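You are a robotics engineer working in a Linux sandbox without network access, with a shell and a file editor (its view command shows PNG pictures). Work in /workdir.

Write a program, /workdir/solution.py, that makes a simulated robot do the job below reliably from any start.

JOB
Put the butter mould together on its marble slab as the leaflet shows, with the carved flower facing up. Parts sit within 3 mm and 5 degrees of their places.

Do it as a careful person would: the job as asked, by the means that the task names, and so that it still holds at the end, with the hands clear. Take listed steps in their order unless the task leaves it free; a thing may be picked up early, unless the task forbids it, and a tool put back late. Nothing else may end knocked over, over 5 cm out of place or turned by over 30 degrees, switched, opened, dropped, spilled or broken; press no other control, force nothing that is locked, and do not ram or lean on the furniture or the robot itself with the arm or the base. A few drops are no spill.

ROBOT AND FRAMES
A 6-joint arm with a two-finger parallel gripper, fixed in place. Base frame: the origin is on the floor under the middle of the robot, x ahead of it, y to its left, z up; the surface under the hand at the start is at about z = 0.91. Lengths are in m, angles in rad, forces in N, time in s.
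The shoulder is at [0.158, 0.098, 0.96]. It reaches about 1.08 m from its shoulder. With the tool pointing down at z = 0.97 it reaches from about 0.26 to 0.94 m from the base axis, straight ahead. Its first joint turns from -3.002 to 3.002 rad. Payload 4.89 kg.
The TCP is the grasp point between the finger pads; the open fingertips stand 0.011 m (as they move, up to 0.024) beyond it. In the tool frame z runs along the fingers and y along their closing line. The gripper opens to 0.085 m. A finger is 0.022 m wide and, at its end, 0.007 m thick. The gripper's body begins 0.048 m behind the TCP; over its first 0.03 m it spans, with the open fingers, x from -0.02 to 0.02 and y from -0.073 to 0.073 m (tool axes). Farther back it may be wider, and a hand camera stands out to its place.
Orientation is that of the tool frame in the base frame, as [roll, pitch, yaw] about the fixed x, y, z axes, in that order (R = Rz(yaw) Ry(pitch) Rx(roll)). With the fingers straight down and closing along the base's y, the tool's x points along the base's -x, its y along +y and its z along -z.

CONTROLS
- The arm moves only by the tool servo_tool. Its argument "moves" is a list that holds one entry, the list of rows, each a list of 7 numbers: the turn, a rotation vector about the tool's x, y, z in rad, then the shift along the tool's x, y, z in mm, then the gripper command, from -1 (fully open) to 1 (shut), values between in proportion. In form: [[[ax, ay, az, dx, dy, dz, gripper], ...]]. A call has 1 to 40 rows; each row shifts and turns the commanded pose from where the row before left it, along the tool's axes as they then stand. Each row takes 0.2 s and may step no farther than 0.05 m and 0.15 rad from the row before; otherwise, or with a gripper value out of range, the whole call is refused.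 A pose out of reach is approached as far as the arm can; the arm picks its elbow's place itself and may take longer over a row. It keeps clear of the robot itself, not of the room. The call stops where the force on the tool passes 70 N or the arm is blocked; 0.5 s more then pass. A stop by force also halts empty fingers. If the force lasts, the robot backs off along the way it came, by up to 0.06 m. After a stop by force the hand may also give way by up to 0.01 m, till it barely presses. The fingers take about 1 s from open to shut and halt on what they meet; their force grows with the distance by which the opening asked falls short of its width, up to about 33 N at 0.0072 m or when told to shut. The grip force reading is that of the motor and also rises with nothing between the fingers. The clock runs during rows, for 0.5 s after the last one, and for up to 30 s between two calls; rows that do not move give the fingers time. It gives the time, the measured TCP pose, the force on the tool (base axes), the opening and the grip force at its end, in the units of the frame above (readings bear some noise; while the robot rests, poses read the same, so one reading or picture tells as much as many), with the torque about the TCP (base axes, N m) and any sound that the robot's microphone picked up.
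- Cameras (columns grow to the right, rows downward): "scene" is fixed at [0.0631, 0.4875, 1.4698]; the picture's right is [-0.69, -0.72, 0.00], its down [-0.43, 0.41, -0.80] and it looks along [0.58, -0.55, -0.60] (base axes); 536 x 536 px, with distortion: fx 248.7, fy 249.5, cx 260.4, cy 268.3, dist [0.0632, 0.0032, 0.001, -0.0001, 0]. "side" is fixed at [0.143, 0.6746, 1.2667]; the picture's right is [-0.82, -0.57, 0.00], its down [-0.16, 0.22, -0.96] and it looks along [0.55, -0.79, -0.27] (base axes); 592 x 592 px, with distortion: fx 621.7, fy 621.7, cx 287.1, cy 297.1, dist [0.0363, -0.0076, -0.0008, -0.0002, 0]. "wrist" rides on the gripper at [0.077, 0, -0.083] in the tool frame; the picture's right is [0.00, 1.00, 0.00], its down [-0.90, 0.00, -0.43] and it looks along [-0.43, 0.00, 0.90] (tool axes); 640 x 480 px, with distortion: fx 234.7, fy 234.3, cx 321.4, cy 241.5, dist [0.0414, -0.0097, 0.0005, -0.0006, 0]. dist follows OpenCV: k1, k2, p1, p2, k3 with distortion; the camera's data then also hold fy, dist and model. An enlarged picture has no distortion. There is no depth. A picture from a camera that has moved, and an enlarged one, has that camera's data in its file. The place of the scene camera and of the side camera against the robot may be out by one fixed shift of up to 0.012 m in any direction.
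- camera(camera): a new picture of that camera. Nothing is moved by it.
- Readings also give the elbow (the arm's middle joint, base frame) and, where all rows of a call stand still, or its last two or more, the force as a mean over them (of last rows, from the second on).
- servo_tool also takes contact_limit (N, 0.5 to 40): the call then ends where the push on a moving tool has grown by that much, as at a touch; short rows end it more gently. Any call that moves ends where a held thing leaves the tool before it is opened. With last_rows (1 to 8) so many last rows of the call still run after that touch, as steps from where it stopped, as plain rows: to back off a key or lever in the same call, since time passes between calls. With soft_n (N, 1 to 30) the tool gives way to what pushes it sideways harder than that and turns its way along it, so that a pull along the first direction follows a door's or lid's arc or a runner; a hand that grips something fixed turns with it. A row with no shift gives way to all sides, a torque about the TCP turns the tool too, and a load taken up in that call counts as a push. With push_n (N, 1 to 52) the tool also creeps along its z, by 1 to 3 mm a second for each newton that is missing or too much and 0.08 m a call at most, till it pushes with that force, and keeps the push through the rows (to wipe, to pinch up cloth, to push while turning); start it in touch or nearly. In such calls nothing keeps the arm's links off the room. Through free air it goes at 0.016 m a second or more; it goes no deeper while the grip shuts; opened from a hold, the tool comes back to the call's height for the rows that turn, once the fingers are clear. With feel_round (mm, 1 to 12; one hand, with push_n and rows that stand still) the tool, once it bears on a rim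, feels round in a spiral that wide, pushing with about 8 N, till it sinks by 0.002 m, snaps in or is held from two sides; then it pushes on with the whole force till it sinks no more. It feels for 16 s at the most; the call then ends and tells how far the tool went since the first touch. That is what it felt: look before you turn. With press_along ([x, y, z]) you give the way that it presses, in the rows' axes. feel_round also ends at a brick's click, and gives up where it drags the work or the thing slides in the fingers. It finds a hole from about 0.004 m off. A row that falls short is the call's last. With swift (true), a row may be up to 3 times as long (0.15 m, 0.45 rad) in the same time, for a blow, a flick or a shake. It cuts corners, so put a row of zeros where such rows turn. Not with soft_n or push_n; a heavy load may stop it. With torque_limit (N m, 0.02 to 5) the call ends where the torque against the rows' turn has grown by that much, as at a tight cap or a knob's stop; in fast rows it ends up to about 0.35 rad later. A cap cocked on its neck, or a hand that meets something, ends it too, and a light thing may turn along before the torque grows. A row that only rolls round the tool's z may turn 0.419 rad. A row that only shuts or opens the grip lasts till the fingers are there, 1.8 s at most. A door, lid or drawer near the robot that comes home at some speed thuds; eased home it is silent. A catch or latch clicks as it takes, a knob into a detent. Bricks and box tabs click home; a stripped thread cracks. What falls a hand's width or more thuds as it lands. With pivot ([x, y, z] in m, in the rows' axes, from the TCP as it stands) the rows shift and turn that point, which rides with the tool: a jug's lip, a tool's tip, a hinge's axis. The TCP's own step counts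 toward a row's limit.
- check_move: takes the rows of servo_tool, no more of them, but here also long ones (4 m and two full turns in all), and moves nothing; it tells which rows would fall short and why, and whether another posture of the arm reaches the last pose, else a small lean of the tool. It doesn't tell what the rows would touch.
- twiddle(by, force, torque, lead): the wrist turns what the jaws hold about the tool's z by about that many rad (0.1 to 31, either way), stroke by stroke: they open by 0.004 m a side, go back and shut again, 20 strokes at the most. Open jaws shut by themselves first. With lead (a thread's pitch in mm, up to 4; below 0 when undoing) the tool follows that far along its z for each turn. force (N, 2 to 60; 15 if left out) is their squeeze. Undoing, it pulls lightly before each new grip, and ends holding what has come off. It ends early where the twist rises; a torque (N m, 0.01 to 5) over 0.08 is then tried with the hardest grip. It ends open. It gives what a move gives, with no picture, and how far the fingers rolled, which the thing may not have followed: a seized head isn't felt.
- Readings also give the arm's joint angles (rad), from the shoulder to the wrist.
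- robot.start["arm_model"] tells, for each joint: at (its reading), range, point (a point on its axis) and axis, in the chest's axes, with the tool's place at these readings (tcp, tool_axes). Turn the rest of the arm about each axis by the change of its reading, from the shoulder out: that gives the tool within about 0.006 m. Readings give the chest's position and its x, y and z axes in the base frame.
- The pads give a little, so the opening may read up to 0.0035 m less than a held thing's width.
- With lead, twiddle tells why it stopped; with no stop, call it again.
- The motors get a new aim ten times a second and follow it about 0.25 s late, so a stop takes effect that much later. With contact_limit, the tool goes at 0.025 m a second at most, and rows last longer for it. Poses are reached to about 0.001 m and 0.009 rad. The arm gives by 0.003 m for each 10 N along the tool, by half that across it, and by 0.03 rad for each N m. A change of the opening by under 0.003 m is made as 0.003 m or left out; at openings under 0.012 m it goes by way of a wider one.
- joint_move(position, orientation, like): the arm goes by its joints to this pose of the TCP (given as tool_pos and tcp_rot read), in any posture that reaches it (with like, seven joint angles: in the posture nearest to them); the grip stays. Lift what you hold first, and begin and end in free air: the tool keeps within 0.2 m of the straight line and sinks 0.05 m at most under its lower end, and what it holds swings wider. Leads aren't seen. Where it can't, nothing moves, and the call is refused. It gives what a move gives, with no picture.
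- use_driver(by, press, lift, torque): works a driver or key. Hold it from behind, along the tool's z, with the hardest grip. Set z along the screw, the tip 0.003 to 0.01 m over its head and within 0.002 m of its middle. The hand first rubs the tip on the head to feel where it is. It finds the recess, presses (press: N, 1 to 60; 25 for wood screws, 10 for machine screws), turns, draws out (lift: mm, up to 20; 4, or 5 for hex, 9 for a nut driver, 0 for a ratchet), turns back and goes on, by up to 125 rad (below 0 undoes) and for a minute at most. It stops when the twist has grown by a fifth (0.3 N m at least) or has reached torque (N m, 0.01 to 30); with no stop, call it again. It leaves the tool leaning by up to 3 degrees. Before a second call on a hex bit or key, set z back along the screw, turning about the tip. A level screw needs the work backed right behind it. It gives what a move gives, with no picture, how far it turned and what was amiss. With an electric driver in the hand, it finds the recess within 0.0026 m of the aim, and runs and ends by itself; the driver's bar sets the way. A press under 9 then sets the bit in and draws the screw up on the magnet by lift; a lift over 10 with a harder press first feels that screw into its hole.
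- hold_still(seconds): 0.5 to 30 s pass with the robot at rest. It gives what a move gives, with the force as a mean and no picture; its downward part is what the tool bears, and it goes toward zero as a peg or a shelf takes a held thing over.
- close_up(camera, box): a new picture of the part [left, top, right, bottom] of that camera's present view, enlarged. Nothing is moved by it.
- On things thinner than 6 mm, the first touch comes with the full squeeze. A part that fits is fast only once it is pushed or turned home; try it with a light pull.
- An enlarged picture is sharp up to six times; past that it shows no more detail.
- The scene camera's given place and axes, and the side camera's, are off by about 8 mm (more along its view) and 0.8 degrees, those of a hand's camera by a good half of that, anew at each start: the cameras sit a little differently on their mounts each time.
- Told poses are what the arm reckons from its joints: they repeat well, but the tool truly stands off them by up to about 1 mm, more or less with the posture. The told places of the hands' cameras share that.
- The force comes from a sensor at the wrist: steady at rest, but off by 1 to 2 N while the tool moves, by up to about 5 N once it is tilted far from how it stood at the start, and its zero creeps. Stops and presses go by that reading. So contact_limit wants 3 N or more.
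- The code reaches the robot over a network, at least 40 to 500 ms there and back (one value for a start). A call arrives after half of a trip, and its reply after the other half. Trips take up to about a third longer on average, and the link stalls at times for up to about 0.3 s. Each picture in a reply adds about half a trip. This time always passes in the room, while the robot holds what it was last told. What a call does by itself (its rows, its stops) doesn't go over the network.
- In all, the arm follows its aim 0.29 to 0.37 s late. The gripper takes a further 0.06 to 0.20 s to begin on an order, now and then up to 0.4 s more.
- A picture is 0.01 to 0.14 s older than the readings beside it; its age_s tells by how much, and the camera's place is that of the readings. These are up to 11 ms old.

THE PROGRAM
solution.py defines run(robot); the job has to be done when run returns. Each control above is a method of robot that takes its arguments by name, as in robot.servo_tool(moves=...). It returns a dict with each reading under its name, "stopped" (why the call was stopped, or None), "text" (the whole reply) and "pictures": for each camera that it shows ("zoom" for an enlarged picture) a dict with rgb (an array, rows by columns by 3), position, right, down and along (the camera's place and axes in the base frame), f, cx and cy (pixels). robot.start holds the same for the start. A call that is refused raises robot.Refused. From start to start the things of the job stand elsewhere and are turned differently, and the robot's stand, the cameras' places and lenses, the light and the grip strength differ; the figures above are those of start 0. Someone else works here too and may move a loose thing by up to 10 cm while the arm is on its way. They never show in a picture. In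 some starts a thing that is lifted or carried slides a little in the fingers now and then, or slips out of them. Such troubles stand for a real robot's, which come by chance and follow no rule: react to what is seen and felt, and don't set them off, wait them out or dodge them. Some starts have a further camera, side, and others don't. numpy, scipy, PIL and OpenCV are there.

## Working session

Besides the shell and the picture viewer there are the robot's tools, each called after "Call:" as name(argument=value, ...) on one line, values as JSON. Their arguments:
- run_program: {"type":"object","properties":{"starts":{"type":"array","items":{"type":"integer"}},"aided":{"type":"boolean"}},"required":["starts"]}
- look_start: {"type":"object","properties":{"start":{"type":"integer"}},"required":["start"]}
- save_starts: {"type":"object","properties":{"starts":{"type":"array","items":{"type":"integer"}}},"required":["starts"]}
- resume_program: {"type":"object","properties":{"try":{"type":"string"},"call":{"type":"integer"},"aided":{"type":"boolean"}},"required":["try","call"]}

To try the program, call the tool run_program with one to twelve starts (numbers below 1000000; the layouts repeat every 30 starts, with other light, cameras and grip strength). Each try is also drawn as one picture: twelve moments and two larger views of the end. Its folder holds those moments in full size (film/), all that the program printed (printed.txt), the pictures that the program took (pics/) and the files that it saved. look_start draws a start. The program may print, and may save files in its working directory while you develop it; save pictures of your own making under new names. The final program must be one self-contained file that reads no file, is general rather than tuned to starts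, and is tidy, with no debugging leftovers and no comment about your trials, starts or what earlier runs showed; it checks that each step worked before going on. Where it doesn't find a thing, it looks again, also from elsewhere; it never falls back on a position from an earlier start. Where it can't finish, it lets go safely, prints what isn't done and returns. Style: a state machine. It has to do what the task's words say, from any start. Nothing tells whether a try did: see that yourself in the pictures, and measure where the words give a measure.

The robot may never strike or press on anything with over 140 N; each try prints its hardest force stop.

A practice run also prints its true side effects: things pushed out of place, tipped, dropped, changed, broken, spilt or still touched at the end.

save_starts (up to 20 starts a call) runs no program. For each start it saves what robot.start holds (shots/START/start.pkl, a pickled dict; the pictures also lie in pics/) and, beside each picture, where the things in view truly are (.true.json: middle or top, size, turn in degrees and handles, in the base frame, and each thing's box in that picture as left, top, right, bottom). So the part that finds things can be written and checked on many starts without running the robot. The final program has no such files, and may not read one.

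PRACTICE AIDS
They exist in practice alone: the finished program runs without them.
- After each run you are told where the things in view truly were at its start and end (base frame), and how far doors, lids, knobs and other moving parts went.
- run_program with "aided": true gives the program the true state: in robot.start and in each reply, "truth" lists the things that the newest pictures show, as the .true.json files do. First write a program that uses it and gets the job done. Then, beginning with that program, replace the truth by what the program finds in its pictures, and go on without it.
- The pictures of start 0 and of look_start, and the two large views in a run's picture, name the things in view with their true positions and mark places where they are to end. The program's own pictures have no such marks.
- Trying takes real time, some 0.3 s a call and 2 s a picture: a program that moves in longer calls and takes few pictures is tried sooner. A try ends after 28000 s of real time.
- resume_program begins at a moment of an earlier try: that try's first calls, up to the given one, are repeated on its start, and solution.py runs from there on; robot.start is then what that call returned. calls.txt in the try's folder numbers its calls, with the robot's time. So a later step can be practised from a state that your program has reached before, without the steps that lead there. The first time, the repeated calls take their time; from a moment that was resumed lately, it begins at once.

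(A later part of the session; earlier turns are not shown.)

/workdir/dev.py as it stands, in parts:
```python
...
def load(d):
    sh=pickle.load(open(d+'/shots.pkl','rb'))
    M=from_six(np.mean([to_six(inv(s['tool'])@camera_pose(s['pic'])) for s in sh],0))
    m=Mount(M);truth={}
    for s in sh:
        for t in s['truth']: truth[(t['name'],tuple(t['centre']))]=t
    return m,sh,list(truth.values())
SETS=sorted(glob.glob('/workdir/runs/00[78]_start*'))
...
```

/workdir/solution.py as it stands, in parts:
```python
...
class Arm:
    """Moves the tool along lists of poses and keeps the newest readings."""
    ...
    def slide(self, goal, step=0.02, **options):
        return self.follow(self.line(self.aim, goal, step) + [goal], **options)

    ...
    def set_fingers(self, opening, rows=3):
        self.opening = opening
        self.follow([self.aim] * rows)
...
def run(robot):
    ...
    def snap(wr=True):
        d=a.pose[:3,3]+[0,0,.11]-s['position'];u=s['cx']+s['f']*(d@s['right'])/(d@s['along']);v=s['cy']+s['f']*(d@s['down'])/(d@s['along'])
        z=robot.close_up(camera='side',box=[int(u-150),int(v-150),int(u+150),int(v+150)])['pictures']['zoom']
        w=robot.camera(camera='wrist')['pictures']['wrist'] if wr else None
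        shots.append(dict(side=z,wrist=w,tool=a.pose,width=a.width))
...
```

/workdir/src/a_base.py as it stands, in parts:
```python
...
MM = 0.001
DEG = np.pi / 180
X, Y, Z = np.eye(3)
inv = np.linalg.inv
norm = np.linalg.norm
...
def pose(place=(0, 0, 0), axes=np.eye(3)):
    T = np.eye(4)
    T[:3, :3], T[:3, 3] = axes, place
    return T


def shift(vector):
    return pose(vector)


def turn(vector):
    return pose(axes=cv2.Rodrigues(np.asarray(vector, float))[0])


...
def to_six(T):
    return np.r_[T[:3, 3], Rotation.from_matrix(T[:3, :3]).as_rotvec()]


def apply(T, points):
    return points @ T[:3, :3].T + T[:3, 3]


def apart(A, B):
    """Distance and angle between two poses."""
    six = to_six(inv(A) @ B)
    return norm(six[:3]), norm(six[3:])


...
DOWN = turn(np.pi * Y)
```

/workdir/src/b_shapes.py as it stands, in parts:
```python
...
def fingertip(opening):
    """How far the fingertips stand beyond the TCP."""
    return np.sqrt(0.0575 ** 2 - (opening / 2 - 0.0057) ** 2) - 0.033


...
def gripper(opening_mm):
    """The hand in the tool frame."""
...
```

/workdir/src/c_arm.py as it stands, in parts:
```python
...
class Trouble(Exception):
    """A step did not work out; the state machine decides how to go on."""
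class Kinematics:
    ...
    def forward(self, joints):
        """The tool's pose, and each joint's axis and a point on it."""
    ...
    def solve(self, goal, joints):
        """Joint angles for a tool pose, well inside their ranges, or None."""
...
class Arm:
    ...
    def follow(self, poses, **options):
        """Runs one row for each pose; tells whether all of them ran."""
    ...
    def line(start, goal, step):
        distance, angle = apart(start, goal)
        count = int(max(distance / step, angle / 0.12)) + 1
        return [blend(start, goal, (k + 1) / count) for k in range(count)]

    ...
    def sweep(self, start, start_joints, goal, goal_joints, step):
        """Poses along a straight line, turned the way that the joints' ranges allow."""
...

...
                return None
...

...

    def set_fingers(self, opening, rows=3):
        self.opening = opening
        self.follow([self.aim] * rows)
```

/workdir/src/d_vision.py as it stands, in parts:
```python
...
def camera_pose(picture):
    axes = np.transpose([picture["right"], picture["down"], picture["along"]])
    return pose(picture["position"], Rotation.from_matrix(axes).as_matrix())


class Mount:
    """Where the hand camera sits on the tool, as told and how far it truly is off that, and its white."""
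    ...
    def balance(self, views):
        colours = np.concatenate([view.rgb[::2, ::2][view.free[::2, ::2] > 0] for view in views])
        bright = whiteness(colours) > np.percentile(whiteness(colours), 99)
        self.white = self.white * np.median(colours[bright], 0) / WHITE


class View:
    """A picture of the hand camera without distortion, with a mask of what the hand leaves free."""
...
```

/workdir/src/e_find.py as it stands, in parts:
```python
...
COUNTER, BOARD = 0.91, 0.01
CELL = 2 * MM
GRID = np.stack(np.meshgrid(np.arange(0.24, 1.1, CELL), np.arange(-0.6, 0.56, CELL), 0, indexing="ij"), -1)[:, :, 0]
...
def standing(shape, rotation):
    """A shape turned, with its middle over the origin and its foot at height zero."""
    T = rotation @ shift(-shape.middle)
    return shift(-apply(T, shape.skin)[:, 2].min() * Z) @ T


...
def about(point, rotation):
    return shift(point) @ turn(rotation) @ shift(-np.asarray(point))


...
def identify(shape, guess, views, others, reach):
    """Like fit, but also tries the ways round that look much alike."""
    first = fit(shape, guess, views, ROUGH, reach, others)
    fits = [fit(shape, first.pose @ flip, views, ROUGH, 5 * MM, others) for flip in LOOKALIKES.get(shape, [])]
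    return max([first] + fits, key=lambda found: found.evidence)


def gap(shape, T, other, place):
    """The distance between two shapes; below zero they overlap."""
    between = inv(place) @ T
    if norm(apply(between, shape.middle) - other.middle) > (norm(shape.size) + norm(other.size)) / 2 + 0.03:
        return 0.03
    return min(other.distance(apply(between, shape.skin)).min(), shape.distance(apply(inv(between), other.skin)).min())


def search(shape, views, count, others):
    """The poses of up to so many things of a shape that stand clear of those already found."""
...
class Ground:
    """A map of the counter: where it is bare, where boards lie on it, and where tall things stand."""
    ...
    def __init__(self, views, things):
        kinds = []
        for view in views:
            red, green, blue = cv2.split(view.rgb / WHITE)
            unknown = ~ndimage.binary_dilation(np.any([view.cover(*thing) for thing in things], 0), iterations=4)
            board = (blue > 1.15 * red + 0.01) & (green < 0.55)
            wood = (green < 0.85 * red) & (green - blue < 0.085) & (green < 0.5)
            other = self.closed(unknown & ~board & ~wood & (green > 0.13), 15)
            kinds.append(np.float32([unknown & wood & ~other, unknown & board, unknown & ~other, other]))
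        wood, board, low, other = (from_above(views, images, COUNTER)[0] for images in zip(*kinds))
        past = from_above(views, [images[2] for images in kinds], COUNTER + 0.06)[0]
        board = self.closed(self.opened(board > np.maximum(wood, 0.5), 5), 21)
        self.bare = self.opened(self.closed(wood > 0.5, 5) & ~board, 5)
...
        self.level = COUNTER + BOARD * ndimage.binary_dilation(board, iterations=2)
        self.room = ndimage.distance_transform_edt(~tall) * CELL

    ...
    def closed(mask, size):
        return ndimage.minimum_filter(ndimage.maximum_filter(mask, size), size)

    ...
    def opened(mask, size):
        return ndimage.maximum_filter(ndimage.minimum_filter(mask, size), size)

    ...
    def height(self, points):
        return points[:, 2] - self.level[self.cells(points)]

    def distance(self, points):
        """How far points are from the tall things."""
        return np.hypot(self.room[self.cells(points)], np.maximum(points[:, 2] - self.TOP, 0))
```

View /workdir/v/a.png

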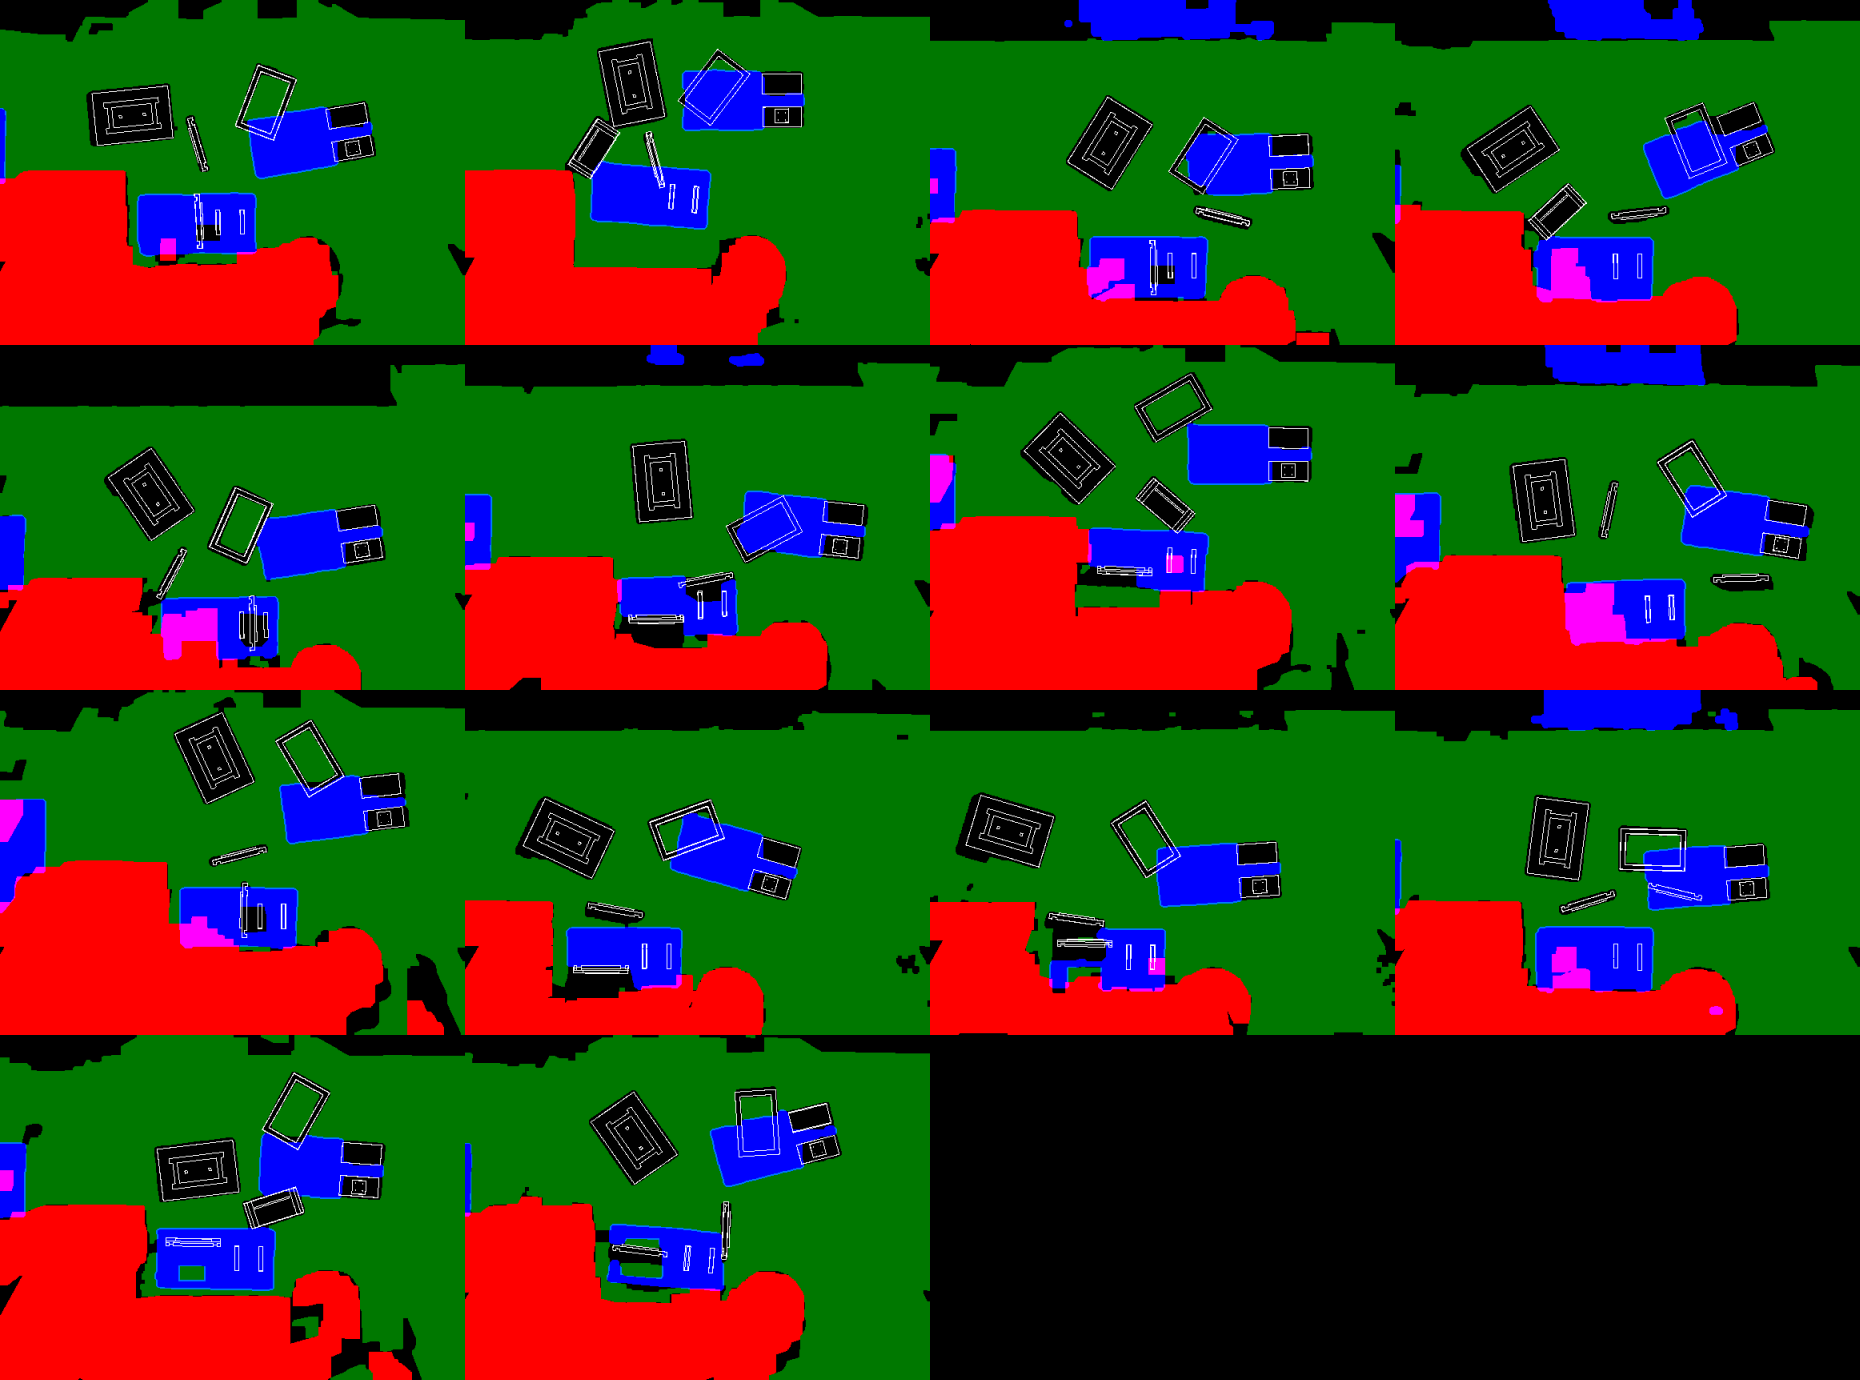

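```bash
cd /workdir && python3 - <<'EOF'
s=open('src/e_find.py').read()
s=s.replace("(green > 0.13), 27)","(green > 0.13), 15)")
s=s.replace("tall = self.opened((low + past < 0.5) & (other > 0.5), 19) & np.maximum.accumulate(self.bare, 0)",
"tall = self.opened((low + past < 0.5) & (other > 0.5) & ~board, 9) & np.maximum.accumulate(self.bare, 0)\n        tall = self.opened(self.closed(tall, 25), 19)")
open('src/e_find.py','w').write(s)
EOF
cat > src/f_plan.py <<'EOF'


# ---------------------------------------------------------------- grips and ways

Grip = collections.namedtuple("Grip", "tool width opening")
Place = collections.namedtuple("Place", "name shape pose entry")
HALF_TURN = turn(np.pi * Z)

# The leaflet's order. Poses are in the slab's frame; entry is how far above its place a part meets the others.
PLACES = [Place("flower block", BLOCK, np.eye(4), 8 * MM)]
PLACES += [Place("long wall", LONG_WALL, side @ shift([0, 32 * MM, -GROOVE * MM]), 26 * MM)
           for side in (np.eye(4), HALF_TURN)]
PLACES += [Place("short wall", SHORT_WALL, side @ shift([55 * MM, 0, -GROOVE * MM]) @ turn(np.pi / 2 * Z), 66 * MM)
           for side in (np.eye(4), HALF_TURN)]
PLACES += [Place("collar", COLLAR, shift((50 - GROOVE) * MM * Z), 16 * MM),
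           Place("presser", PRESSER, shift(18 * MM * Z), (48 - GROOVE) * MM)]


class Part:
    """A thing on the counter, with the place in the mould that it has been seen to fill."""

    def __init__(self, shape, T):
        self.shape, self.pose, self.place = shape, T, None

    def __iter__(self):
        return iter((self.shape, self.pose))

    @property
    def middle(self):
        return apply(self.pose, self.shape.middle)

    @property
    def up(self):
        """The part's own axis that points up."""
        axis = np.abs(self.pose[2, :3]).argmax()
        return np.eye(3)[axis] * np.sign(self.pose[2, axis])


def make_grip(tip, closing, approach, width, spare):
    """A grip in a part's frame, from the point between the fingertips (mm, like width and spare)."""
    tcp = np.asarray(tip) * MM - approach * fingertip(width * MM)
    tool = pose(tcp, np.transpose([np.cross(closing, approach), closing, approach]))
    return Grip(tool, width * MM, min(width + spare, 85) * MM)


def upright_grips(shape):
    """Grips from above that suit the assembly, the better ones first. The camera is on the side of the part's +x."""
    spots, width, spares = {
        BLOCK: ([(x, 0, 5) for x in (0, 15, -15, 28, -28)], 50, (16, 9)),
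        LONG_WALL: ([(x, 0, 53) for x in (20, 0, 32, -20, -32)], 12, (16, 8)),
        SHORT_WALL: ([(0, 0, 44), (0, 0, 50)], 10, (16, 7)),
        COLLAR: ([(0, 45, 8), (0, -45, 8)], 12, (16, 8)),
        PRESSER: ([(0, 0, 62)], 35, (20,))}[shape]
    for pitch, spot, spare in itertools.product(np.array([0, 15, -15, 30, -30]) * DEG, spots, spares):
        tip = spot + 11 * abs(np.sin(pitch)) * Z
        grip = make_grip(tip, -Y, -np.cos(pitch) * Z - np.sin(pitch) * X, width, spare)
        yield grip
        yield grip._replace(tool=about(shape.middle, np.pi * Z) @ grip.tool)


def turning_grips(shape, up, then):
    """Slanted grips that hold a part both with one axis up and, after a quarter turn, with another."""
    body = shape.high[:2].max(0), shape.low[:2].min(0)
    middle, half = (body[0] + body[1]) / 2 / MM, (body[0] - body[1]) / 2 / MM
    closing = np.cross(up, then)
    width = round(2 * abs(half @ closing))
    for depth, inset, slant, spare, sign in itertools.product(
            (18, 12, 8, 5, 2.5, 0), (14, 30, 55), np.array([45, 35, 55]) * DEG, (18, 9), (1, -1)):
        tip = middle + up * (abs(half @ up) - depth) + then * (abs(half @ then) - inset)
        if depth < 2 * abs(half @ up) - 6 and inset < abs(half @ then):
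            yield make_grip(tip, sign * closing, -np.cos(slant) * up - np.sin(slant) * then, width, spare)


def next_up(part):
    """The axes that may point up after the next quarter turn of a part that has to be set upright."""
    if part.up[1] and part.shape.size[0] < 0.075 or part.up[0]:
        return [Z]
    return [X, -X]


class Planner:
    """Chooses poses and ways that the arm reaches and that keep clear of everything known."""

    LIFT = 0.08

    def __init__(self, arm):
        self.arm, self.ground, self.things = arm, None, []

    def reach(self, tool):
        return self.arm.kinematics.solve(tool, self.arm.joints)

    def margin(self, shape, T, skip=None, room=4 * MM):
        """Above 1 where a shape has all the room that it should have, below 0 where it collides."""
        points = apply(T, shape.skin)
        margins = [self.ground.height(points).min() / (room / 2), self.ground.distance(points).min() / (15 * MM)]
        return min(margins + [gap(shape, T, *thing) / room for thing in self.things if thing is not skip])

    def tool_margin(self, tool, opening, skip=None, room=4 * MM):
        """The margin of the hand and of the arm behind it."""
        joints = self.reach(tool)
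        if joints is None:
            return -np.inf
        _, axes, points = self.arm.kinematics.forward(joints)
        corners = [*points[2:5], points[5] - 0.1 * axes[5], points[5]]
        links = np.concatenate([np.linspace(a, b, 6) for a, b in zip(corners, corners[1:])])
        free = [self.ground.distance(links), self.ground.height(links)]
        free += [shape.distance(apply(inv(T), links)) for shape, T in self.things]
        return min((np.min(free) - 0.05) / (15 * MM), self.margin(gripper(round(opening / MM)), tool, skip, room))

    def grip_margin(self, part, grip, T, opening, enough):
        """The margin of a grip on a part at a pose, and on the way down to it."""
        margin = np.inf
        for lift, gape in ((0, grip.width), (0, opening), (0.025, opening), (self.LIFT, opening)):
            margin = min(margin, self.tool_margin(shift(lift * Z) @ T @ grip.tool, gape, part))
            if margin <= enough:
                break
        return margin

    def choose(self, part, grips, goals):
        """The first grip and goal that leave room at both ends; else the roomiest that will do."""
        best, choice = 0.25, None
        for grip in grips:
            if gap(gripper(round(grip.width / MM)), grip.tool, part.shape, np.eye(4)) < -0.8 * MM:
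                continue
            taking = self.grip_margin(part, grip, part.pose, grip.opening, best)
            for goal in goals if taking > best else ():
                margin = min(taking, self.grip_margin(part, grip, goal, grip.width + RELEASE, best))
                if margin > best:
                    best, choice = margin, (grip, goal)
                if best >= min(taking, 1):
                    break
            if best >= 1:
                break
        if choice is None:
            raise Trouble("no grip leaves room for the hand")
        return choice

    def free_spots(self, part):
        """Roomy spots of bare counter well within reach."""
        room = ndimage.distance_transform_edt(self.ground.bare)[::10, ::10] * CELL
        spots = GRID[::10, ::10][room > 0.08] + COUNTER * Z
        spots = spots[np.all([shape.distance(apply(inv(T), spots)) > 0.11 for shape, T in self.things], 0)]
        costs = norm(spots - part.middle, axis=1) + 4 * np.maximum(np.abs(norm(spots[:, :2], axis=1) - 0.58) - 0.08, 0)
        chosen = []
        for spot in spots[np.argsort(costs)]:
            if len(chosen) < 3 and all(norm(spot - other) > 0.1 for other in chosen):
                chosen.append(spot)
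        return chosen

    def resting_poses(self, part, up):
        """Poses on free spots with an axis of the part pointing up."""
        rest = standing(part.shape, pose(axes=Rotation.align_vectors([Z], [up])[0].as_matrix()))
        return [shift(spot) @ turn(yaw * DEG * Z) @ rest for spot in self.free_spots(part) for yaw in range(0, 360, 45)]

    def way(self, goal, load=None, held=None):
        """Corners of the lowest and shortest way to a tool pose that is free; else of the roomiest."""
        start, best, choice = self.arm.aim, -np.inf, None
        ways = [[goal]]
        for lift, pull in sorted(itertools.product((0, 0.04, 0.08, 0.14, 0.2), (0, 0.08, 0.18)), key=sum):
            level = max(start[2, 3], goal[2, 3]) + lift
            ways.append([shift((level - T[2, 3]) * Z - pull * outward(T[:3, 3]) * (norm(T[:2, 3]) > 0.55)) @ T
                         for T in (start, goal)] + [goal])
        for corners in ways:
            margin = np.inf
            for tool in self.arm.path(corners, 0.03) or [None]:
                margin = -np.inf if tool is None else min(margin, self.tool_margin(tool, self.arm.width, load, 12 * MM))
                if load and margin > best:
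                    margin = min(margin, self.margin(load.shape, tool @ held, load, 12 * MM))
                if margin <= best:
                    break
            if margin > best + 0.05:
                best, choice = margin, corners
            if best >= 0.8:
                break
        if choice is None:
            raise Trouble("no way leads there")
        return choice


def outward(point):
    return np.r_[point[:2] / norm(point[:2]), 0]


def leaning(place, yaw, lean):
    """A tool pose that points down, or leans away from the base."""
    return shift(place) @ turn(lean * DEG * np.cross(outward(np.asarray(place)), Z)) @ turn(yaw * DEG * Z) @ DOWN


RELEASE = 7 * MM
EOF
python3 - <<'EOF'
s=open('/workdir/src/c_arm.py').read()
old=s[s.index('    def swing(self'):s.index('    def set_fingers')]
new='''    def path(self, corners, step):
        """Poses from the present aim through some corners, or None if one of these is out of reach."""
        poses, joints = [self.aim], self.joints
        for corner in corners:
            reached = self.kinematics.solve(corner, joints)
            if reached is None:
                return None
            if max(apart(poses[-1], corner)) > 1e-3:
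                poses += self.sweep(poses[-1], joints, corner, reached, step)
            joints = reached
        return poses[1:] + [corners[-1]]

    def swing(self, corners, step=0.04):
        poses = [self.aim]
        for T in self.path(corners, step):
            poses += self.line(poses[-1], T, 0.045)
        return self.follow(poses[1:])

'''
s=s.replace(old,new)
open('/workdir/src/c_arm.py','w').write(s)
EOF
grep -o "'[a-z_ ]*'" /dev/null; cat runs/005_start0/calls.txt | head -20; python3 - <<'EOF'
import pickle
sh=pickle.load(open('/workdir/runs/008_start0/shots.pkl','rb'))
p=sh[-1]['pic'];print({k:(v.shape if hasattr(v,'shape') and v.ndim>1 else v) for k,v in p.items()})
st=pickle.load(open('/workdir/shots/0/start.pkl','rb'));print(st.keys());print(st['text'][:1500])
EOF
```

```text
1 2.0 s servo_tool
2 2.5 s camera
3 3.9 s servo_tool
4 4.3 s camera
5 5.8 s servo_tool
6 6.2 s camera
7 8.1 s servo_tool
8 8.7 s camera
9 10.4 s servo_tool
10 10.9 s camera
11 12.5 s servo_tool
12 13.0 s camera
13 14.7 s servo_tool
14 15.3 s camera
15 17.0 s servo_tool
16 17.5 s camera
17 19.2 s servo_tool
18 19.7 s camera
19 21.3 s servo_tool
20 21.8 s camera
{'position': array([ 0.5966, -0.1511,  1.2086]), 'right': array([-6.e-04,  1.e+00, -6.e-04]), 'down': array([9.999e-01, 6.000e-04, 1.370e-02]), 'along': array([ 1.370e-02, -6.000e-04, -9.999e-01]), 'f': 473.4, 'cx': 322.2, 'cy': 243.1, 'age_s': 0.128, 'rgb': (480, 640, 3)}
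dict_keys(['stopped', 'text', 't', 'tool_pos', 'tcp_rot', 'wrist_force', 'wrist_torque', 'width', 'grip_force', 'joint angles', 'elbow', 'chest position', 'chest axes', 'pictures', 'arm_model'])
t: 0.0
tool_pos: [0.5064, -0.2567, 1.1965]
tcp_rot: [-3.14, -0.002, -3.14]
wrist_force: [0.0, 0.0, 0.0]
wrist_torque: [0.0, 0.0, 0.0]
width: 0.0852
grip_force: 0.1
joint angles: [-0.785, 0.021, 0.0, 1.412, 1.433, 1.573, -0.785]
elbow: [0.0711, -0.0011, 1.385]
chest position: [-0.0, -0.0001, 0.9601]
chest axes: [[1.0, 0.0004, 0.0], [-0.0004, 1.0, 0.0], [0.0, 0.0, 1.0]]
```

```bash
cd /workdir && cat > t9.py <<'EOF'
exec(open('dev.py').read())
for d in SETS[:4]:
    m,sh,truth=load(d)
    print(d, to_six(m.told)/MM, to_six(pickle.load(open(d+'/X.pkl','rb')))/MM)
    print(np.array([np.r_[((camera_pose(s['pic'])@inv(m.told))[:3,3]-s['tool'][:3,3]),to_six(inv(m.told)@inv(s['tool'])@camera_pose(s['pic']))]/MM for s in sh]).round(1))
EOF
python3 t9.py
```

```text
/workdir/runs/007_start2 [  77.3    -0.15  -83.05 -348.2  -348.55 1542.94] [-0.16  1.51  4.61  9.88 -6.12  5.53]
[[-0.3 -0.   0.1 -0.  -0.2 -0.3  0.4 -0.  -0.3]
 [-0.4 -0.2  0.  -0.2 -0.2 -0.2  0.8  0.  -0.4]
 [-0.3 -0.3  0.2 -0.3 -0.1 -0.3  1.1 -0.5 -0.3]
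 [-0.6 -0.7  0.3 -0.7  0.7  0.1 -0.1  0.7 -0.2]
 [-0.3  0.1  0.1  0.1 -0.3 -0.2 -0.7  0.3 -0.3]
 [-1.  -0.1 -0.1  1.  -0.1  0.   0.5  0.4  0.9]
 [-0.1 -0.1  0.1  0.1 -0.  -0.1  0.3 -1.1  0.1]
 [-1.1 -0.1 -0.1  1.  -0.   0.1 -0.6  0.3 -0.3]
 [-0.8 -1.  -0.2 -0.7  0.9  0.4 -1.5  0.9  1. ]
 [-0.6 -0.4 -0.5 -0.3 -0.6  0.5 -0.1 -1.  -0. ]]
/workdir/runs/007_start3 [  77.36   -0.07  -83.1  -349.4  -347.23 1542.47] [  4.38   0.46  -3.21  -1.84   5.44 -13.98]
[[-0.3  0.2  0.3  0.1 -0.1 -0.4  0.5  1.2 -0.2]
 [-0.4  0.2 -0.   0.1 -0.4 -0.2  0.1  1.4  0. ]
 [-0.4 -0.1 -0.  -0.2 -0.3 -0.1  0.2  1.4  0.4]
 [-1.1 -0.  -0.2 -0.9  0.3  0.1  2.9 -2.3 -1.3]
 [-0.2  0.1 -0.1  0.  -0.2 -0.1  0.7  0.8  0.5]
 [-0.7  0.9  0.   0.8  0.6  0.5 -2.8 -0.9  0.2]
 [-0.6  0.2 -0.   0.1 -0.4 -0.3  1.1  0.5  0.7]
 [-1.   0.8  0.1  1.1  0.6  0.2 -3.6 -1.5  0.4]
 [-1.3  0.1 -0.1 -1.   0.3  0.1  1.4 -2.3 -0.2]
 [-0.3  0.2 -0.1 -0.  -0.4  0.2 -0.5  1.7 -0.5]]
/workdir/runs/008_start0 [  77.04   -0.32  -83.16 -347.95 -349.08 1542.91] [ -3.93   3.71   1.72 -10.11   1.77   4.41]
[[ 0.1 -0.2  0.1 -0.2  0.1 -0.  -0.8 -0.1 -0.1]
 [-0.2 -0.4 -0.  -0.4 -0.1 -0.1  0.8 -0.2 -0.5]
 [ 0.2 -0.7  0.1 -0.6  0.1  0.  -0.6 -0.6 -0.1]
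 [ 0.3 -0.7  0.2  0.2  0.6  0.2 -1.2 -0.  -1.9]
 [ 0.1 -0.3  0.2 -0.2  0.2 -0.1  0.1 -1.3 -0. ]
 [-0.5 -0.4 -0.2  0.4 -0.2 -0.1  2.5  0.8  1.2]
 [-0.5 -0.  -0.   0.  -0.4 -0.2  0.1 -1.4 -1.9]
 [-0.7 -0.7 -0.1  0.7 -0.5 -0.   0.9  2.1  1.7]
 [ 0.5 -0.8  0.   0.6  0.5  0.2 -1.6  0.1  0.6]
 [-0.2 -0.6 -0.1 -0.7 -0.2  0.1 -0.3  0.7  1.1]]
/workdir/runs/008_start11 [  77.15    0.38  -83.02 -348.75 -348.41 1540.84] [  0.91  -4.53   0.68 -16.94   0.65   2.63]
[[-0.4  0.2 -0.   0.3 -0.4 -0.2 -0.3 -0.9  0.1]
 [-0.3  0.2 -0.2  0.3 -0.3  0.   0.3 -0.5  0.4]
 [-0.3  0.4  0.1  0.5 -0.3 -0.2 -0.2 -0.9  0.2]
 [-1.   0.4  0.2 -1.1 -0.5 -0.2 -1.8  1.1 -0.9]
 [-0.4  0.4  0.3  0.3 -0.3 -0.4 -0.7  0.9 -0.6]
 [-0.2  1.  -0.1  0.1  1.   0.5  1.6  0.7 -0.1]
 [-0.   0.2  0.   0.2  0.  -0.   0.2  0.  -0.2]
 [-0.5  0.9  0.1  0.4  1.1  0.1  1.  -0.1  0.7]
 [-0.9 -0.  -0.4 -1.   0.1  0.5  0.3  0.5 -0.8]
 [-0.5 -0.  -0.   0.1 -0.5  0.  -0.2 -0.8  1.2]]
```

```bash
cd /workdir && python3 - <<'EOF'
s=open('src/f_plan.py').read()
old=s[s.index('Place = collections'):s.index('class Part:')]
new='''Place = collections.namedtuple("Place", "name shape pose entry drop", defaults=[0])
HALF_TURN = turn(np.pi * Z)
RELEASE = 7 * MM

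# The leaflet's order. Poses are in the slab's frame. Entry is the height over its place at which a part meets the
# others; drop is the height at which the fingers have to let go of it.
PLACES = [Place("flower block", BLOCK, np.eye(4), 8 * MM)]
PLACES += [Place("long wall", LONG_WALL, side @ shift([0, 32 * MM, -GROOVE * MM]), (18 + GROOVE) * MM)
           for side in (np.eye(4), HALF_TURN)]
PLACES += [Place("short wall", SHORT_WALL, side @ shift([55 * MM, 0, -GROOVE * MM]) @ turn(np.pi / 2 * Z), 66 * MM)
           for side in (np.eye(4), HALF_TURN)]
PLACES += [Place("collar", COLLAR, shift((50 - GROOVE) * MM * Z), 16 * MM, 10 * MM),
           Place("presser", PRESSER, shift(18 * MM * Z), (48 - GROOVE) * MM)]


'''
s=s.replace(old,new).replace("\n\nRELEASE = 7 * MM\n\n\n\n","").rstrip()
if s.endswith("RELEASE = 7 * MM"): s=s[:-len("RELEASE = 7 * MM")].rstrip()
open('src/f_plan.py','w').write(s+'\n')
EOF
cat > src/g_job.py <<'EOF'


# ---------------------------------------------------------------- the job

class Eye:
    """Takes pictures with the hand camera."""

    LEVEL = COUNTER + 0.3

    def __init__(self, arm, planner):
        self.arm, self.planner = arm, planner
        told = inv(arm.pose) @ camera_pose(arm.robot.start["pictures"]["wrist"])
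        along = told[:3, 2] * (1 - Y) / norm(told[:3, 2] * (1 - Y))
        self.mount = Mount(pose(told[:3, 3] * (1 - Y), np.transpose([Y, np.cross(along, Y), along])))
        self.lens = self.view(arm.robot.start["pictures"]["wrist"])

    def view(self, picture, width=None):
        return View(picture, self.mount, self.arm.width if width is None else width)

    def picture(self):
        return self.arm.robot.camera(camera="wrist")["pictures"]["wrist"]

    def pixels(self, tool, points):
        return self.lens.pixels(apply(inv(tool @ self.mount.told @ self.mount.error), points))

    def close_up(self, points, border=16):
        """An enlarged view that takes in some points."""
        pixels, size = self.pixels(self.arm.pose, points), np.array(self.lens.rgb.shape[1::-1])
        low, high = np.clip([pixels.min(0) - border, pixels.max(0) + border], 0, size)
        extent = size * np.clip(((high - low) / size).max(), 1 / 6, 0.9)
        low = np.clip((low + high - extent) / 2, 0, size - extent)
        box = [int(value) for value in (*low, *(low + extent))]
        return self.view(self.arm.robot.close_up(camera="wrist", box=box)["pictures"]["zoom"])

    def vantage(self, point, offset):
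        """A tool pose, above everything, from which the camera sees a point from about a given side."""
        options = []
        for nearer, yaw, lean in itertools.product((0, 0.04, 0.08, 0.13, 0.2), range(-165, 180, 30), (0, 20)):
            eye = point + offset - nearer * outward(point)
            tool = leaning(eye, yaw, lean)
            tool[:3, 3] = np.r_[(eye - tool[:3, :3] @ self.mount.told[:3, 3])[:2], self.LEVEL]
            column, row = (self.pixels(tool, point) - self.lens.centre) / self.lens.focal
            if abs(column) < 0.55 and -0.6 < row < -0.02:
                sight = np.linspace(point, apply(tool, self.mount.told[:3, 3]), 12)[2:]
                hidden = self.planner.ground.distance(sight).min() < 0.01
                options.append((25 * nearer + lean / 30 + 4 * hidden + 0.6 * apart(self.arm.aim, tool)[1], tool))
        for _, tool in sorted(options, key=lambda option: option[0]):
            if self.planner.reach(tool) is not None:
                return tool
        raise Trouble("a part is too far away to look at")


class Job:
    """The state machine: each state is a method that returns the next state, or None at the end."""

    # Tool x, y, yaw and lean for the pictures that map the counter.
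    SURVEY = [(0.72, -0.2, 90, 0), (0.5, -0.28, 0, 0), (0.5, 0, 0, 0), (0.5, 0.28, 0, 0), (0.78, -0.02, 0, 0),
              (0.74, 0.2, -90, 0), (0.88, 0.05, -130, 20), (0.87, -0.17, -170, 20)]

    def __init__(self, robot):
        self.arm = Arm(robot)
        self.planner = Planner(self.arm)
        self.eye = Eye(self.arm, self.planner)
        self.slab = self.part = self.held = self.grip = self.place = self.goal = None
        self.parts, self.troubles = [], 0

    def run(self):
        state = self.survey
        while state:
            try:
                state = state()
            except (Trouble, self.arm.robot.Refused) as trouble:
                print(f"{state.__name__}: {trouble}")
                self.troubles += 1
                state = self.recover if self.troubles < 14 else None
        for place in self.open_places():
            print(f"Not done: the {place.name} is not in its place.")

    # ---- helpers

    def open_places(self):
        return [place for place in PLACES if not any(part.place is place for part in self.parts)]

    def others(self, thing):
        return [other for other in self.planner.things if other is not thing]

    def travel(self, goal):
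        load = self.part if self.held is not None else None
        if not self.arm.swing(self.planner.way(goal, load, self.held), 0.03 if load else 0.04):
            raise Trouble("the arm was stopped on its way")
        if load:
            self.feel_hold()

    def rise(self):
        """Goes up to the level for looking, and nearer to the base where the arm needs that."""
        for level in (min(self.arm.pose[2, 3] + 0.07, Eye.LEVEL), Eye.LEVEL):
            for pull in np.arange(0, 0.2, 0.02):
                goal = shift((level - self.arm.aim[2, 3]) * Z - pull * outward(self.arm.aim[:3, 3])) @ self.arm.aim
                if self.planner.reach(goal) is not None:
                    break
            else:
                goal = shift((level - self.arm.aim[2, 3]) * Z) @ self.arm.aim
            self.arm.slide(goal, 0.04)

    def feel_hold(self):
        if abs(self.arm.width + 1.5 * MM - self.grip.width) > 4 * MM:
            self.held = None
            raise Trouble("the fingers do not hold the part")
        self.part.pose = self.arm.pose @ self.held

    def views_of(self, thing, offsets):
        views = []
        for offset in offsets:
            self.travel(self.eye.vantage(thing.middle, offset))
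            views.append(self.eye.close_up(apply(thing.pose, thing.shape.skin)))
        return views

    def move_slab(self, T):
        for part in self.parts:
            if part.place:
                part.pose = T @ inv(self.slab.pose) @ part.pose
        self.slab.pose = T

    # ---- states

    def survey(self):
        """Maps the counter and finds the slab and the loose parts."""
        self.arm.opening = 0.085
        self.rise()
        pictures = []
        for x, y, yaw, lean in self.SURVEY:
            stop = leaning([x, y, Eye.LEVEL + 0.01], yaw, lean)
            if self.planner.reach(stop) is not None and self.arm.swing([stop]):
                pictures.append(self.eye.picture())
        self.eye.mount.balance([self.eye.view(picture) for picture in pictures])
        if self.slab is None:
            self.slab = Part(SLAB, self.calibrate([self.eye.view(picture) for picture in pictures]))
        views = [self.eye.view(picture) for picture in pictures]
        self.parts = [part for part in self.parts if part.place]
        seen = fit(SLAB, self.slab.pose, views, FLAT, 8 * MM, self.parts)
        if seen.share < 0.6:
            for T in search(SLAB, views, 1, []):
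                self.move_slab(T)
        for shape in (COLLAR, BLOCK, PRESSER, LONG_WALL, SHORT_WALL):
            count = sum(place.shape is shape for place in self.open_places())
            if count:
                self.parts += [Part(shape, T) for T in search(shape, views, count, [self.slab, *self.parts])]
        self.planner.things = [self.slab, *self.parts]
        self.planner.ground = Ground(views, self.planner.things)
        return self.choose

    def calibrate(self, views):
        """Looks at the slab from four sides, to learn how the camera truly sits and where the slab lies."""
        for slab in search(SLAB, views, 1, []):
            views = []
            for yaw, pitch in ((-100, 15), (0, 25), (0, 0), (100, 15)):
                tool = shift(slab[:3, 3]) @ turn(yaw * DEG * Z) @ DOWN @ turn(pitch * DEG * Y)
                tool = tool @ shift(-apply(self.eye.mount.told, 0.28 * Z))
                if self.planner.reach(tool) is not None and self.arm.swing([tool]):
                    views.append(self.eye.close_up(apply(slab, SLAB.skin), 30))
            slab, misfit = calibrate(self.eye.mount, slab, views)
            if len(views) > 2 and misfit < 1.5 * MM:
                return slab
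        raise Trouble("the slab is not seen clearly")

    def choose(self):
        """Takes up the leaflet's next step."""
        if not self.open_places():
            return self.finish
        self.place = self.open_places()[0]
        loose = [part for part in self.parts if part.shape is self.place.shape and not part.place]
        if not loose:
            raise Trouble(f"the {self.place.name} is not in sight")
        self.part = min(loose, key=lambda part: norm(part.middle[:2]) + (part.up[2] < 1))
        return self.inspect

    def inspect(self):
        """Looks at the part from both sides, to tell exactly how it stands."""
        part = self.part
        across = outward(part.pose[:3, 2 if part.up[1] else 1])
        views = self.views_of(part, [0.11 * across, -0.11 * across])
        seen = identify(part.shape, part.pose, views, self.others(part), 7 * MM)
        if seen.share < 0.55:
            raise Trouble(f"the {self.place.name} is no longer where it was seen")
        part.pose = seen.pose
        return self.plan

    def plan(self):
        """Chooses a grip, and where the part goes with it: into the mould, or first onto its next side."""
        part = self.part
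        if part.shape is SHORT_WALL and part.up.sum() < 0 and not part.up[1]:
            part.pose = part.pose @ about(SHORT_WALL.middle, np.pi * Y)
        if part.up[2] == 1:
            places = [place for place in self.open_places() if place.shape is part.shape]
            turns = [np.eye(4)] if part.shape is LONG_WALL else [np.eye(4), HALF_TURN]
            goals = {(place.pose @ T).tobytes(): (place, T) for place in places for T in turns}.values()
            poses = [self.slab.pose @ shift(place.drop * Z) @ place.pose @ T for place, T in goals]
            self.grip, goal = self.planner.choose(part, upright_grips(part.shape), poses)
            place, T = next(item for item, option in zip(goals, poses) if option is goal)
            self.place, self.goal = place, place.pose @ T
        return self.take

    def take(self):
        """Grips the part and lifts it, after a last look from close by."""
        arm, part, grip = self.arm, self.part, self.grip
        arm.opening = grip.opening
        self.travel(shift(Planner.LIFT * Z) @ part.pose @ grip.tool)
        view = self.eye.close_up(apply(part.pose, part.shape.skin))
        seen = fit(part.shape, part.pose, [view], [2 * MM, 2 * MM, 0.5 * MM, 0.01, 0.01, 0.03], 4 * MM, self.others(part))
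        if seen.share < 0.5:
            raise Trouble(f"the {self.place.name} is no longer where it was seen")
        part.pose = seen.pose
        goal = arm.pose @ inv(view.tool) @ part.pose @ grip.tool
        arm.slide(shift(0.035 * Z) @ goal, 0.015)
        if not arm.slide(goal, 0.004, contact_limit=5) and apart(arm.pose, goal)[0] > 3 * MM:
            raise Trouble("the fingers met something on their way down")
        arm.set_fingers(0, 5)
        self.held = inv(grip.tool)
        self.feel_hold()
        arm.slide(shift(0.015 * Z) @ arm.aim, 0.005)
        arm.slide(shift((Planner.LIFT - 0.015) * Z) @ arm.aim, 0.015)
        self.feel_hold()
        return self.carry

    def carry(self):
        """Brings the part over its place and lines it up by sight."""
        arm, part = self.arm, self.part
        hover = shift((self.place.entry + 12 * MM) * Z) @ self.goal
        self.travel(shift(0.02 * Z) @ self.slab.pose @ hover @ inv(self.held))
        for _ in range(4):
            view = self.eye.close_up(apply(self.slab.pose, SLAB.skin))
            self.look_at_hold(view)
            seen = fit(SLAB, self.slab.pose, [view], [2 * MM, 2 * MM, 0.5 * MM, 0.003, 0.003, 0.01], 3 * MM, self.parts)
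            if seen.share < 0.5:
                raise Trouble("the slab is no longer where it was seen")
            self.move_slab(seen.pose)
            self.seat = arm.pose @ inv(view.tool) @ self.slab.pose @ self.goal
            distance, angle = apart(part.pose, self.slab.pose @ hover)
            if distance < 1.5 * MM and angle < 0.7 * DEG:
                return self.insert
            goal = self.seat @ inv(self.goal) @ hover @ inv(self.held)
            arm.slide(goal @ inv(arm.pose) @ arm.aim, 0.008)
            self.feel_hold()
        return self.insert

    def look_at_hold(self, view):
        """Measures how the part sits between the fingers."""
        part = self.part
        spread = [4 * MM, 0.5 * MM, 3 * MM, 0.006, 0.08, 0.006]
        seen = fit(part.shape, view.tool @ self.held, [view], spread, 5 * MM, frame=view.tool)
        if seen.share < 0.4:
            raise Trouble("the part has shifted too far in the fingers")
        part.pose, self.held = seen.pose, inv(view.tool) @ seen.pose

    def insert(self):
        return self.release

    def release(self):
        arm = self.arm
        arm.set_fingers(self.grip.width + RELEASE, 4)
        self.held = None
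        arm.slide(shift(0.025 * Z) @ arm.aim, 0.008)
        arm.slide(shift((Planner.LIFT - 0.025) * Z) @ arm.aim, 0.02)
        return self.check

    def check(self):
        """Looks whether the part sits in its place."""
        part = self.part
        view = self.eye.close_up(apply(self.slab.pose, SLAB.skin))
        self.move_slab(fit(SLAB, self.slab.pose, [view], FLAT, 3 * MM, self.parts).pose)
        seen = fit(part.shape, part.pose, [view], ROUGH, 4 * MM, self.others(part))
        part.pose = seen.pose
        distance, angle = apart(self.slab.pose @ self.goal, seen.pose)
        if distance < 2.5 * MM and angle < 2.5 * DEG:
            part.place = self.place
        return self.choose

    def recover(self):
        return None

    def finish(self):
        self.rise()


FLAT = [0.01, 0.01, 0.5 * MM, 0.003, 0.003, 0.1]


def run(robot):
    Job(robot).run()
EOF
cat > src/x_inspect.py <<'EOF'

import pickle,time
np.set_printoptions(precision=2,suppress=True,linewidth=200)
def run(robot):
    job=Job(robot); shots=[]; truth={}
    class R:
        def __getattr__(s,n):
            f=getattr(robot,n)
            if n not in('camera','close_up'): return f
            def g(**k):
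                o=f(**k); shots.append(dict(pic=list(o['pictures'].values())[0],width=job.arm.width,kind=n,tool=job.arm.pose))
                for t in o.get('truth') or []: truth[(t['name'],tuple(t['centre']))]=t
                return o
            return g
    job.arm.robot=R()
    t=time.process_time()
    job.survey()
    print('survey',time.process_time()-t,len(job.parts))
    items=[]
    for part in job.parts:
        if part.shape in(LONG_WALL,SHORT_WALL) or job.arm.reply['t']%3<1:
            across = outward(part.pose[:3, 2 if part.up[1] else 1])
            job.views_of(part,[0.11*across,-0.11*across])
            items.append((job.parts.index(part),len(shots)-2))
    names={id(v):k for k,v in globals().items() if isinstance(v,Shape)}
    m=job.eye.mount
    pickle.dump(dict(shots=shots,truth=list(truth.values()),items=items,mount=(m.told,m.error,m.white),things=[(names[id(s)],T) for s,T in job.planner.things],start={k:v for k,v in robot.start.items()}),open('data.pkl','wb'))
    print('done',time.process_time()-t,job.arm.reply['t'])
EOF
cat > mk.sh <<'EOF'
#!/bin/bash
cd /workdir; cat src/[a-g]_*.py $@ > solution.py; python3 -c "import ast;ast.parse(open('/workdir/solution.py').read())" && wc -l solution.py
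EOF
chmod +x mk.sh; ./mk.sh src/x_inspect.py
```

```text
1106 solution.py
```

Call:
run_program(starts=[0,3], aided=true)

```text
start 0: the program ran to its end; ended at 146 s after 47 calls; force stops 0; side effects: none; picture: runs/010_start0/film.png
truly, at the start (base frame, m): marble slab middle [0.599, -0.151, 0.928], turned -32.0 degrees; long mould wall middle [0.91, -0.039, 0.953], turned -179.0 degrees; short mould wall middle [0.905, 0.06, 0.953], turned -90.0 degrees; long mould wall middle [0.78, 0.134, 0.943], turned -104.0 degrees; short mould wall middle [0.905, 0.0, 0.953], turned -90.0 degrees; carved flower block middle [0.604, 0.298, 0.929], turned -87.0 degrees; mould collar middle [0.629, 0.083, 0.928], turned -33.0 degrees; butter presser middle [0.686, 0.301, 0.962], turned -87.0 degrees; bread bin lid middle [0.91, -0.36, 1.119], turned 90.0 degrees; dog treat middle [0.689, -0.564, 0.928], turned -90.0 degrees; dog treat middle [0.637, -0.591, 0.928], turned -90.0 degrees
truly, at the end (base frame, m): marble slab middle [0.599, -0.151, 0.928], turned -32.0 degrees; long mould wall middle [0.91, -0.039, 0.953], turned -179.0 degrees; short mould wall middle [0.905, 0.06, 0.953], turned -90.0 degrees; long mould wall middle [0.78, 0.134, 0.943], turned -104.0 degrees; short mould wall middle [0.905, 0.0, 0.953], turned -90.0 degrees; carved flower block middle [0.604, 0.298, 0.929], turned -87.0 degrees; mould collar middle [0.629, 0.083, 0.928], turned -33.0 degrees; butter presser middle [0.686, 0.301, 0.962], turned -87.0 degrees; bread bin lid middle [0.91, -0.36, 1.119], turned 90.0 degrees; butter wall board middle [0.905, -0.05, 0.921], turned -90.0 degrees; butter mould leaflet middle [1.09, -0.05, 1.043], turned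 -90.0 degrees; bread bin middle [0.91, -0.36, 1.002], turned 90.0 degrees; spice jar middle [0.961, 0.162, 0.983], turned -45.0 degrees; spice jar middle [1.01, 0.141, 0.983], turned 0.0 degrees; spice jar middle [0.941, 0.21, 0.983], turned -90.0 degrees; spice jar middle [1.059, 0.162, 0.983], turned 45.0 degrees
truly, parts that move: spice carousel turntable turns from 0 (shut) to 360 (open) degrees: 0 at the start, 0 to 0 on the way, 0 at the end
survey 23.516685728000002 7
done 24.426730875 145.0

start 3: the program ran to its end; ended at 146 s after 45 calls; force stops 0; side effects: none; picture: runs/010_start3/film.png
truly, at the start (base frame, m): marble slab middle [0.451, -0.185, 0.928], turned 11.0 degrees; long mould wall middle [0.641, -0.128, 0.951], turned 15.0 degrees; short mould wall middle [0.737, -0.025, 0.953], turned -94.0 degrees; long mould wall middle [0.612, -0.28, 0.924], turned 148.0 degrees; short mould wall middle [0.733, -0.085, 0.953], turned -94.0 degrees; carved flower block middle [0.45, 0.19, 0.929], turned -90.0 degrees; mould collar middle [0.459, 0.02, 0.928], turned 143.0 degrees; butter presser middle [0.532, 0.191, 0.962], turned -90.0 degrees; butter print board middle [0.491, 0.093, 0.915], turned -90.0 degrees
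truly, at the end (base frame, m): marble slab middle [0.451, -0.185, 0.928], turned 11.0 degrees; long mould wall middle [0.641, -0.128, 0.951], turned 15.0 degrees; short mould wall middle [0.737, -0.025, 0.953], turned -94.0 degrees; long mould wall middle [0.612, -0.28, 0.924], turned 148.0 degrees; short mould wall middle [0.733, -0.085, 0.953], turned -94.0 degrees; carved flower block middle [0.45, 0.19, 0.929], turned -90.0 degrees; mould collar middle [0.459, 0.02, 0.928], turned 143.0 degrees; butter presser middle [0.532, 0.191, 0.962], turned -90.0 degrees; spice jar middle [0.861, 0.061, 0.983], turned -45.0 degrees; spice jar middle [0.841, 0.11, 0.983], turned -90.0 degrees; butter wall board middle [0.729, -0.134, 0.921], turned -94.0 degrees; spice jar middle [0.91, 0.041, 0.983], turned 0.0 degrees; spice jar middle [0.861, 0.159, 0.983], turned -135.0 degrees; butter print board middle [0.491, 0.093, 0.915], turned -90.0 degrees; spice jar middle [0.959, 0.061, 0.983], turned 45.0 degrees; spice jar middle [0.91, 0.179, 0.983], turned -180.0 degrees
truly, parts that move: spice carousel turntable turns from 0 (shut) to 360 (open) degrees: 0 at the start, 0 to 0 on the way, 0 at the end
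survey 23.76422774 7
done 24.450485648 146.2
```

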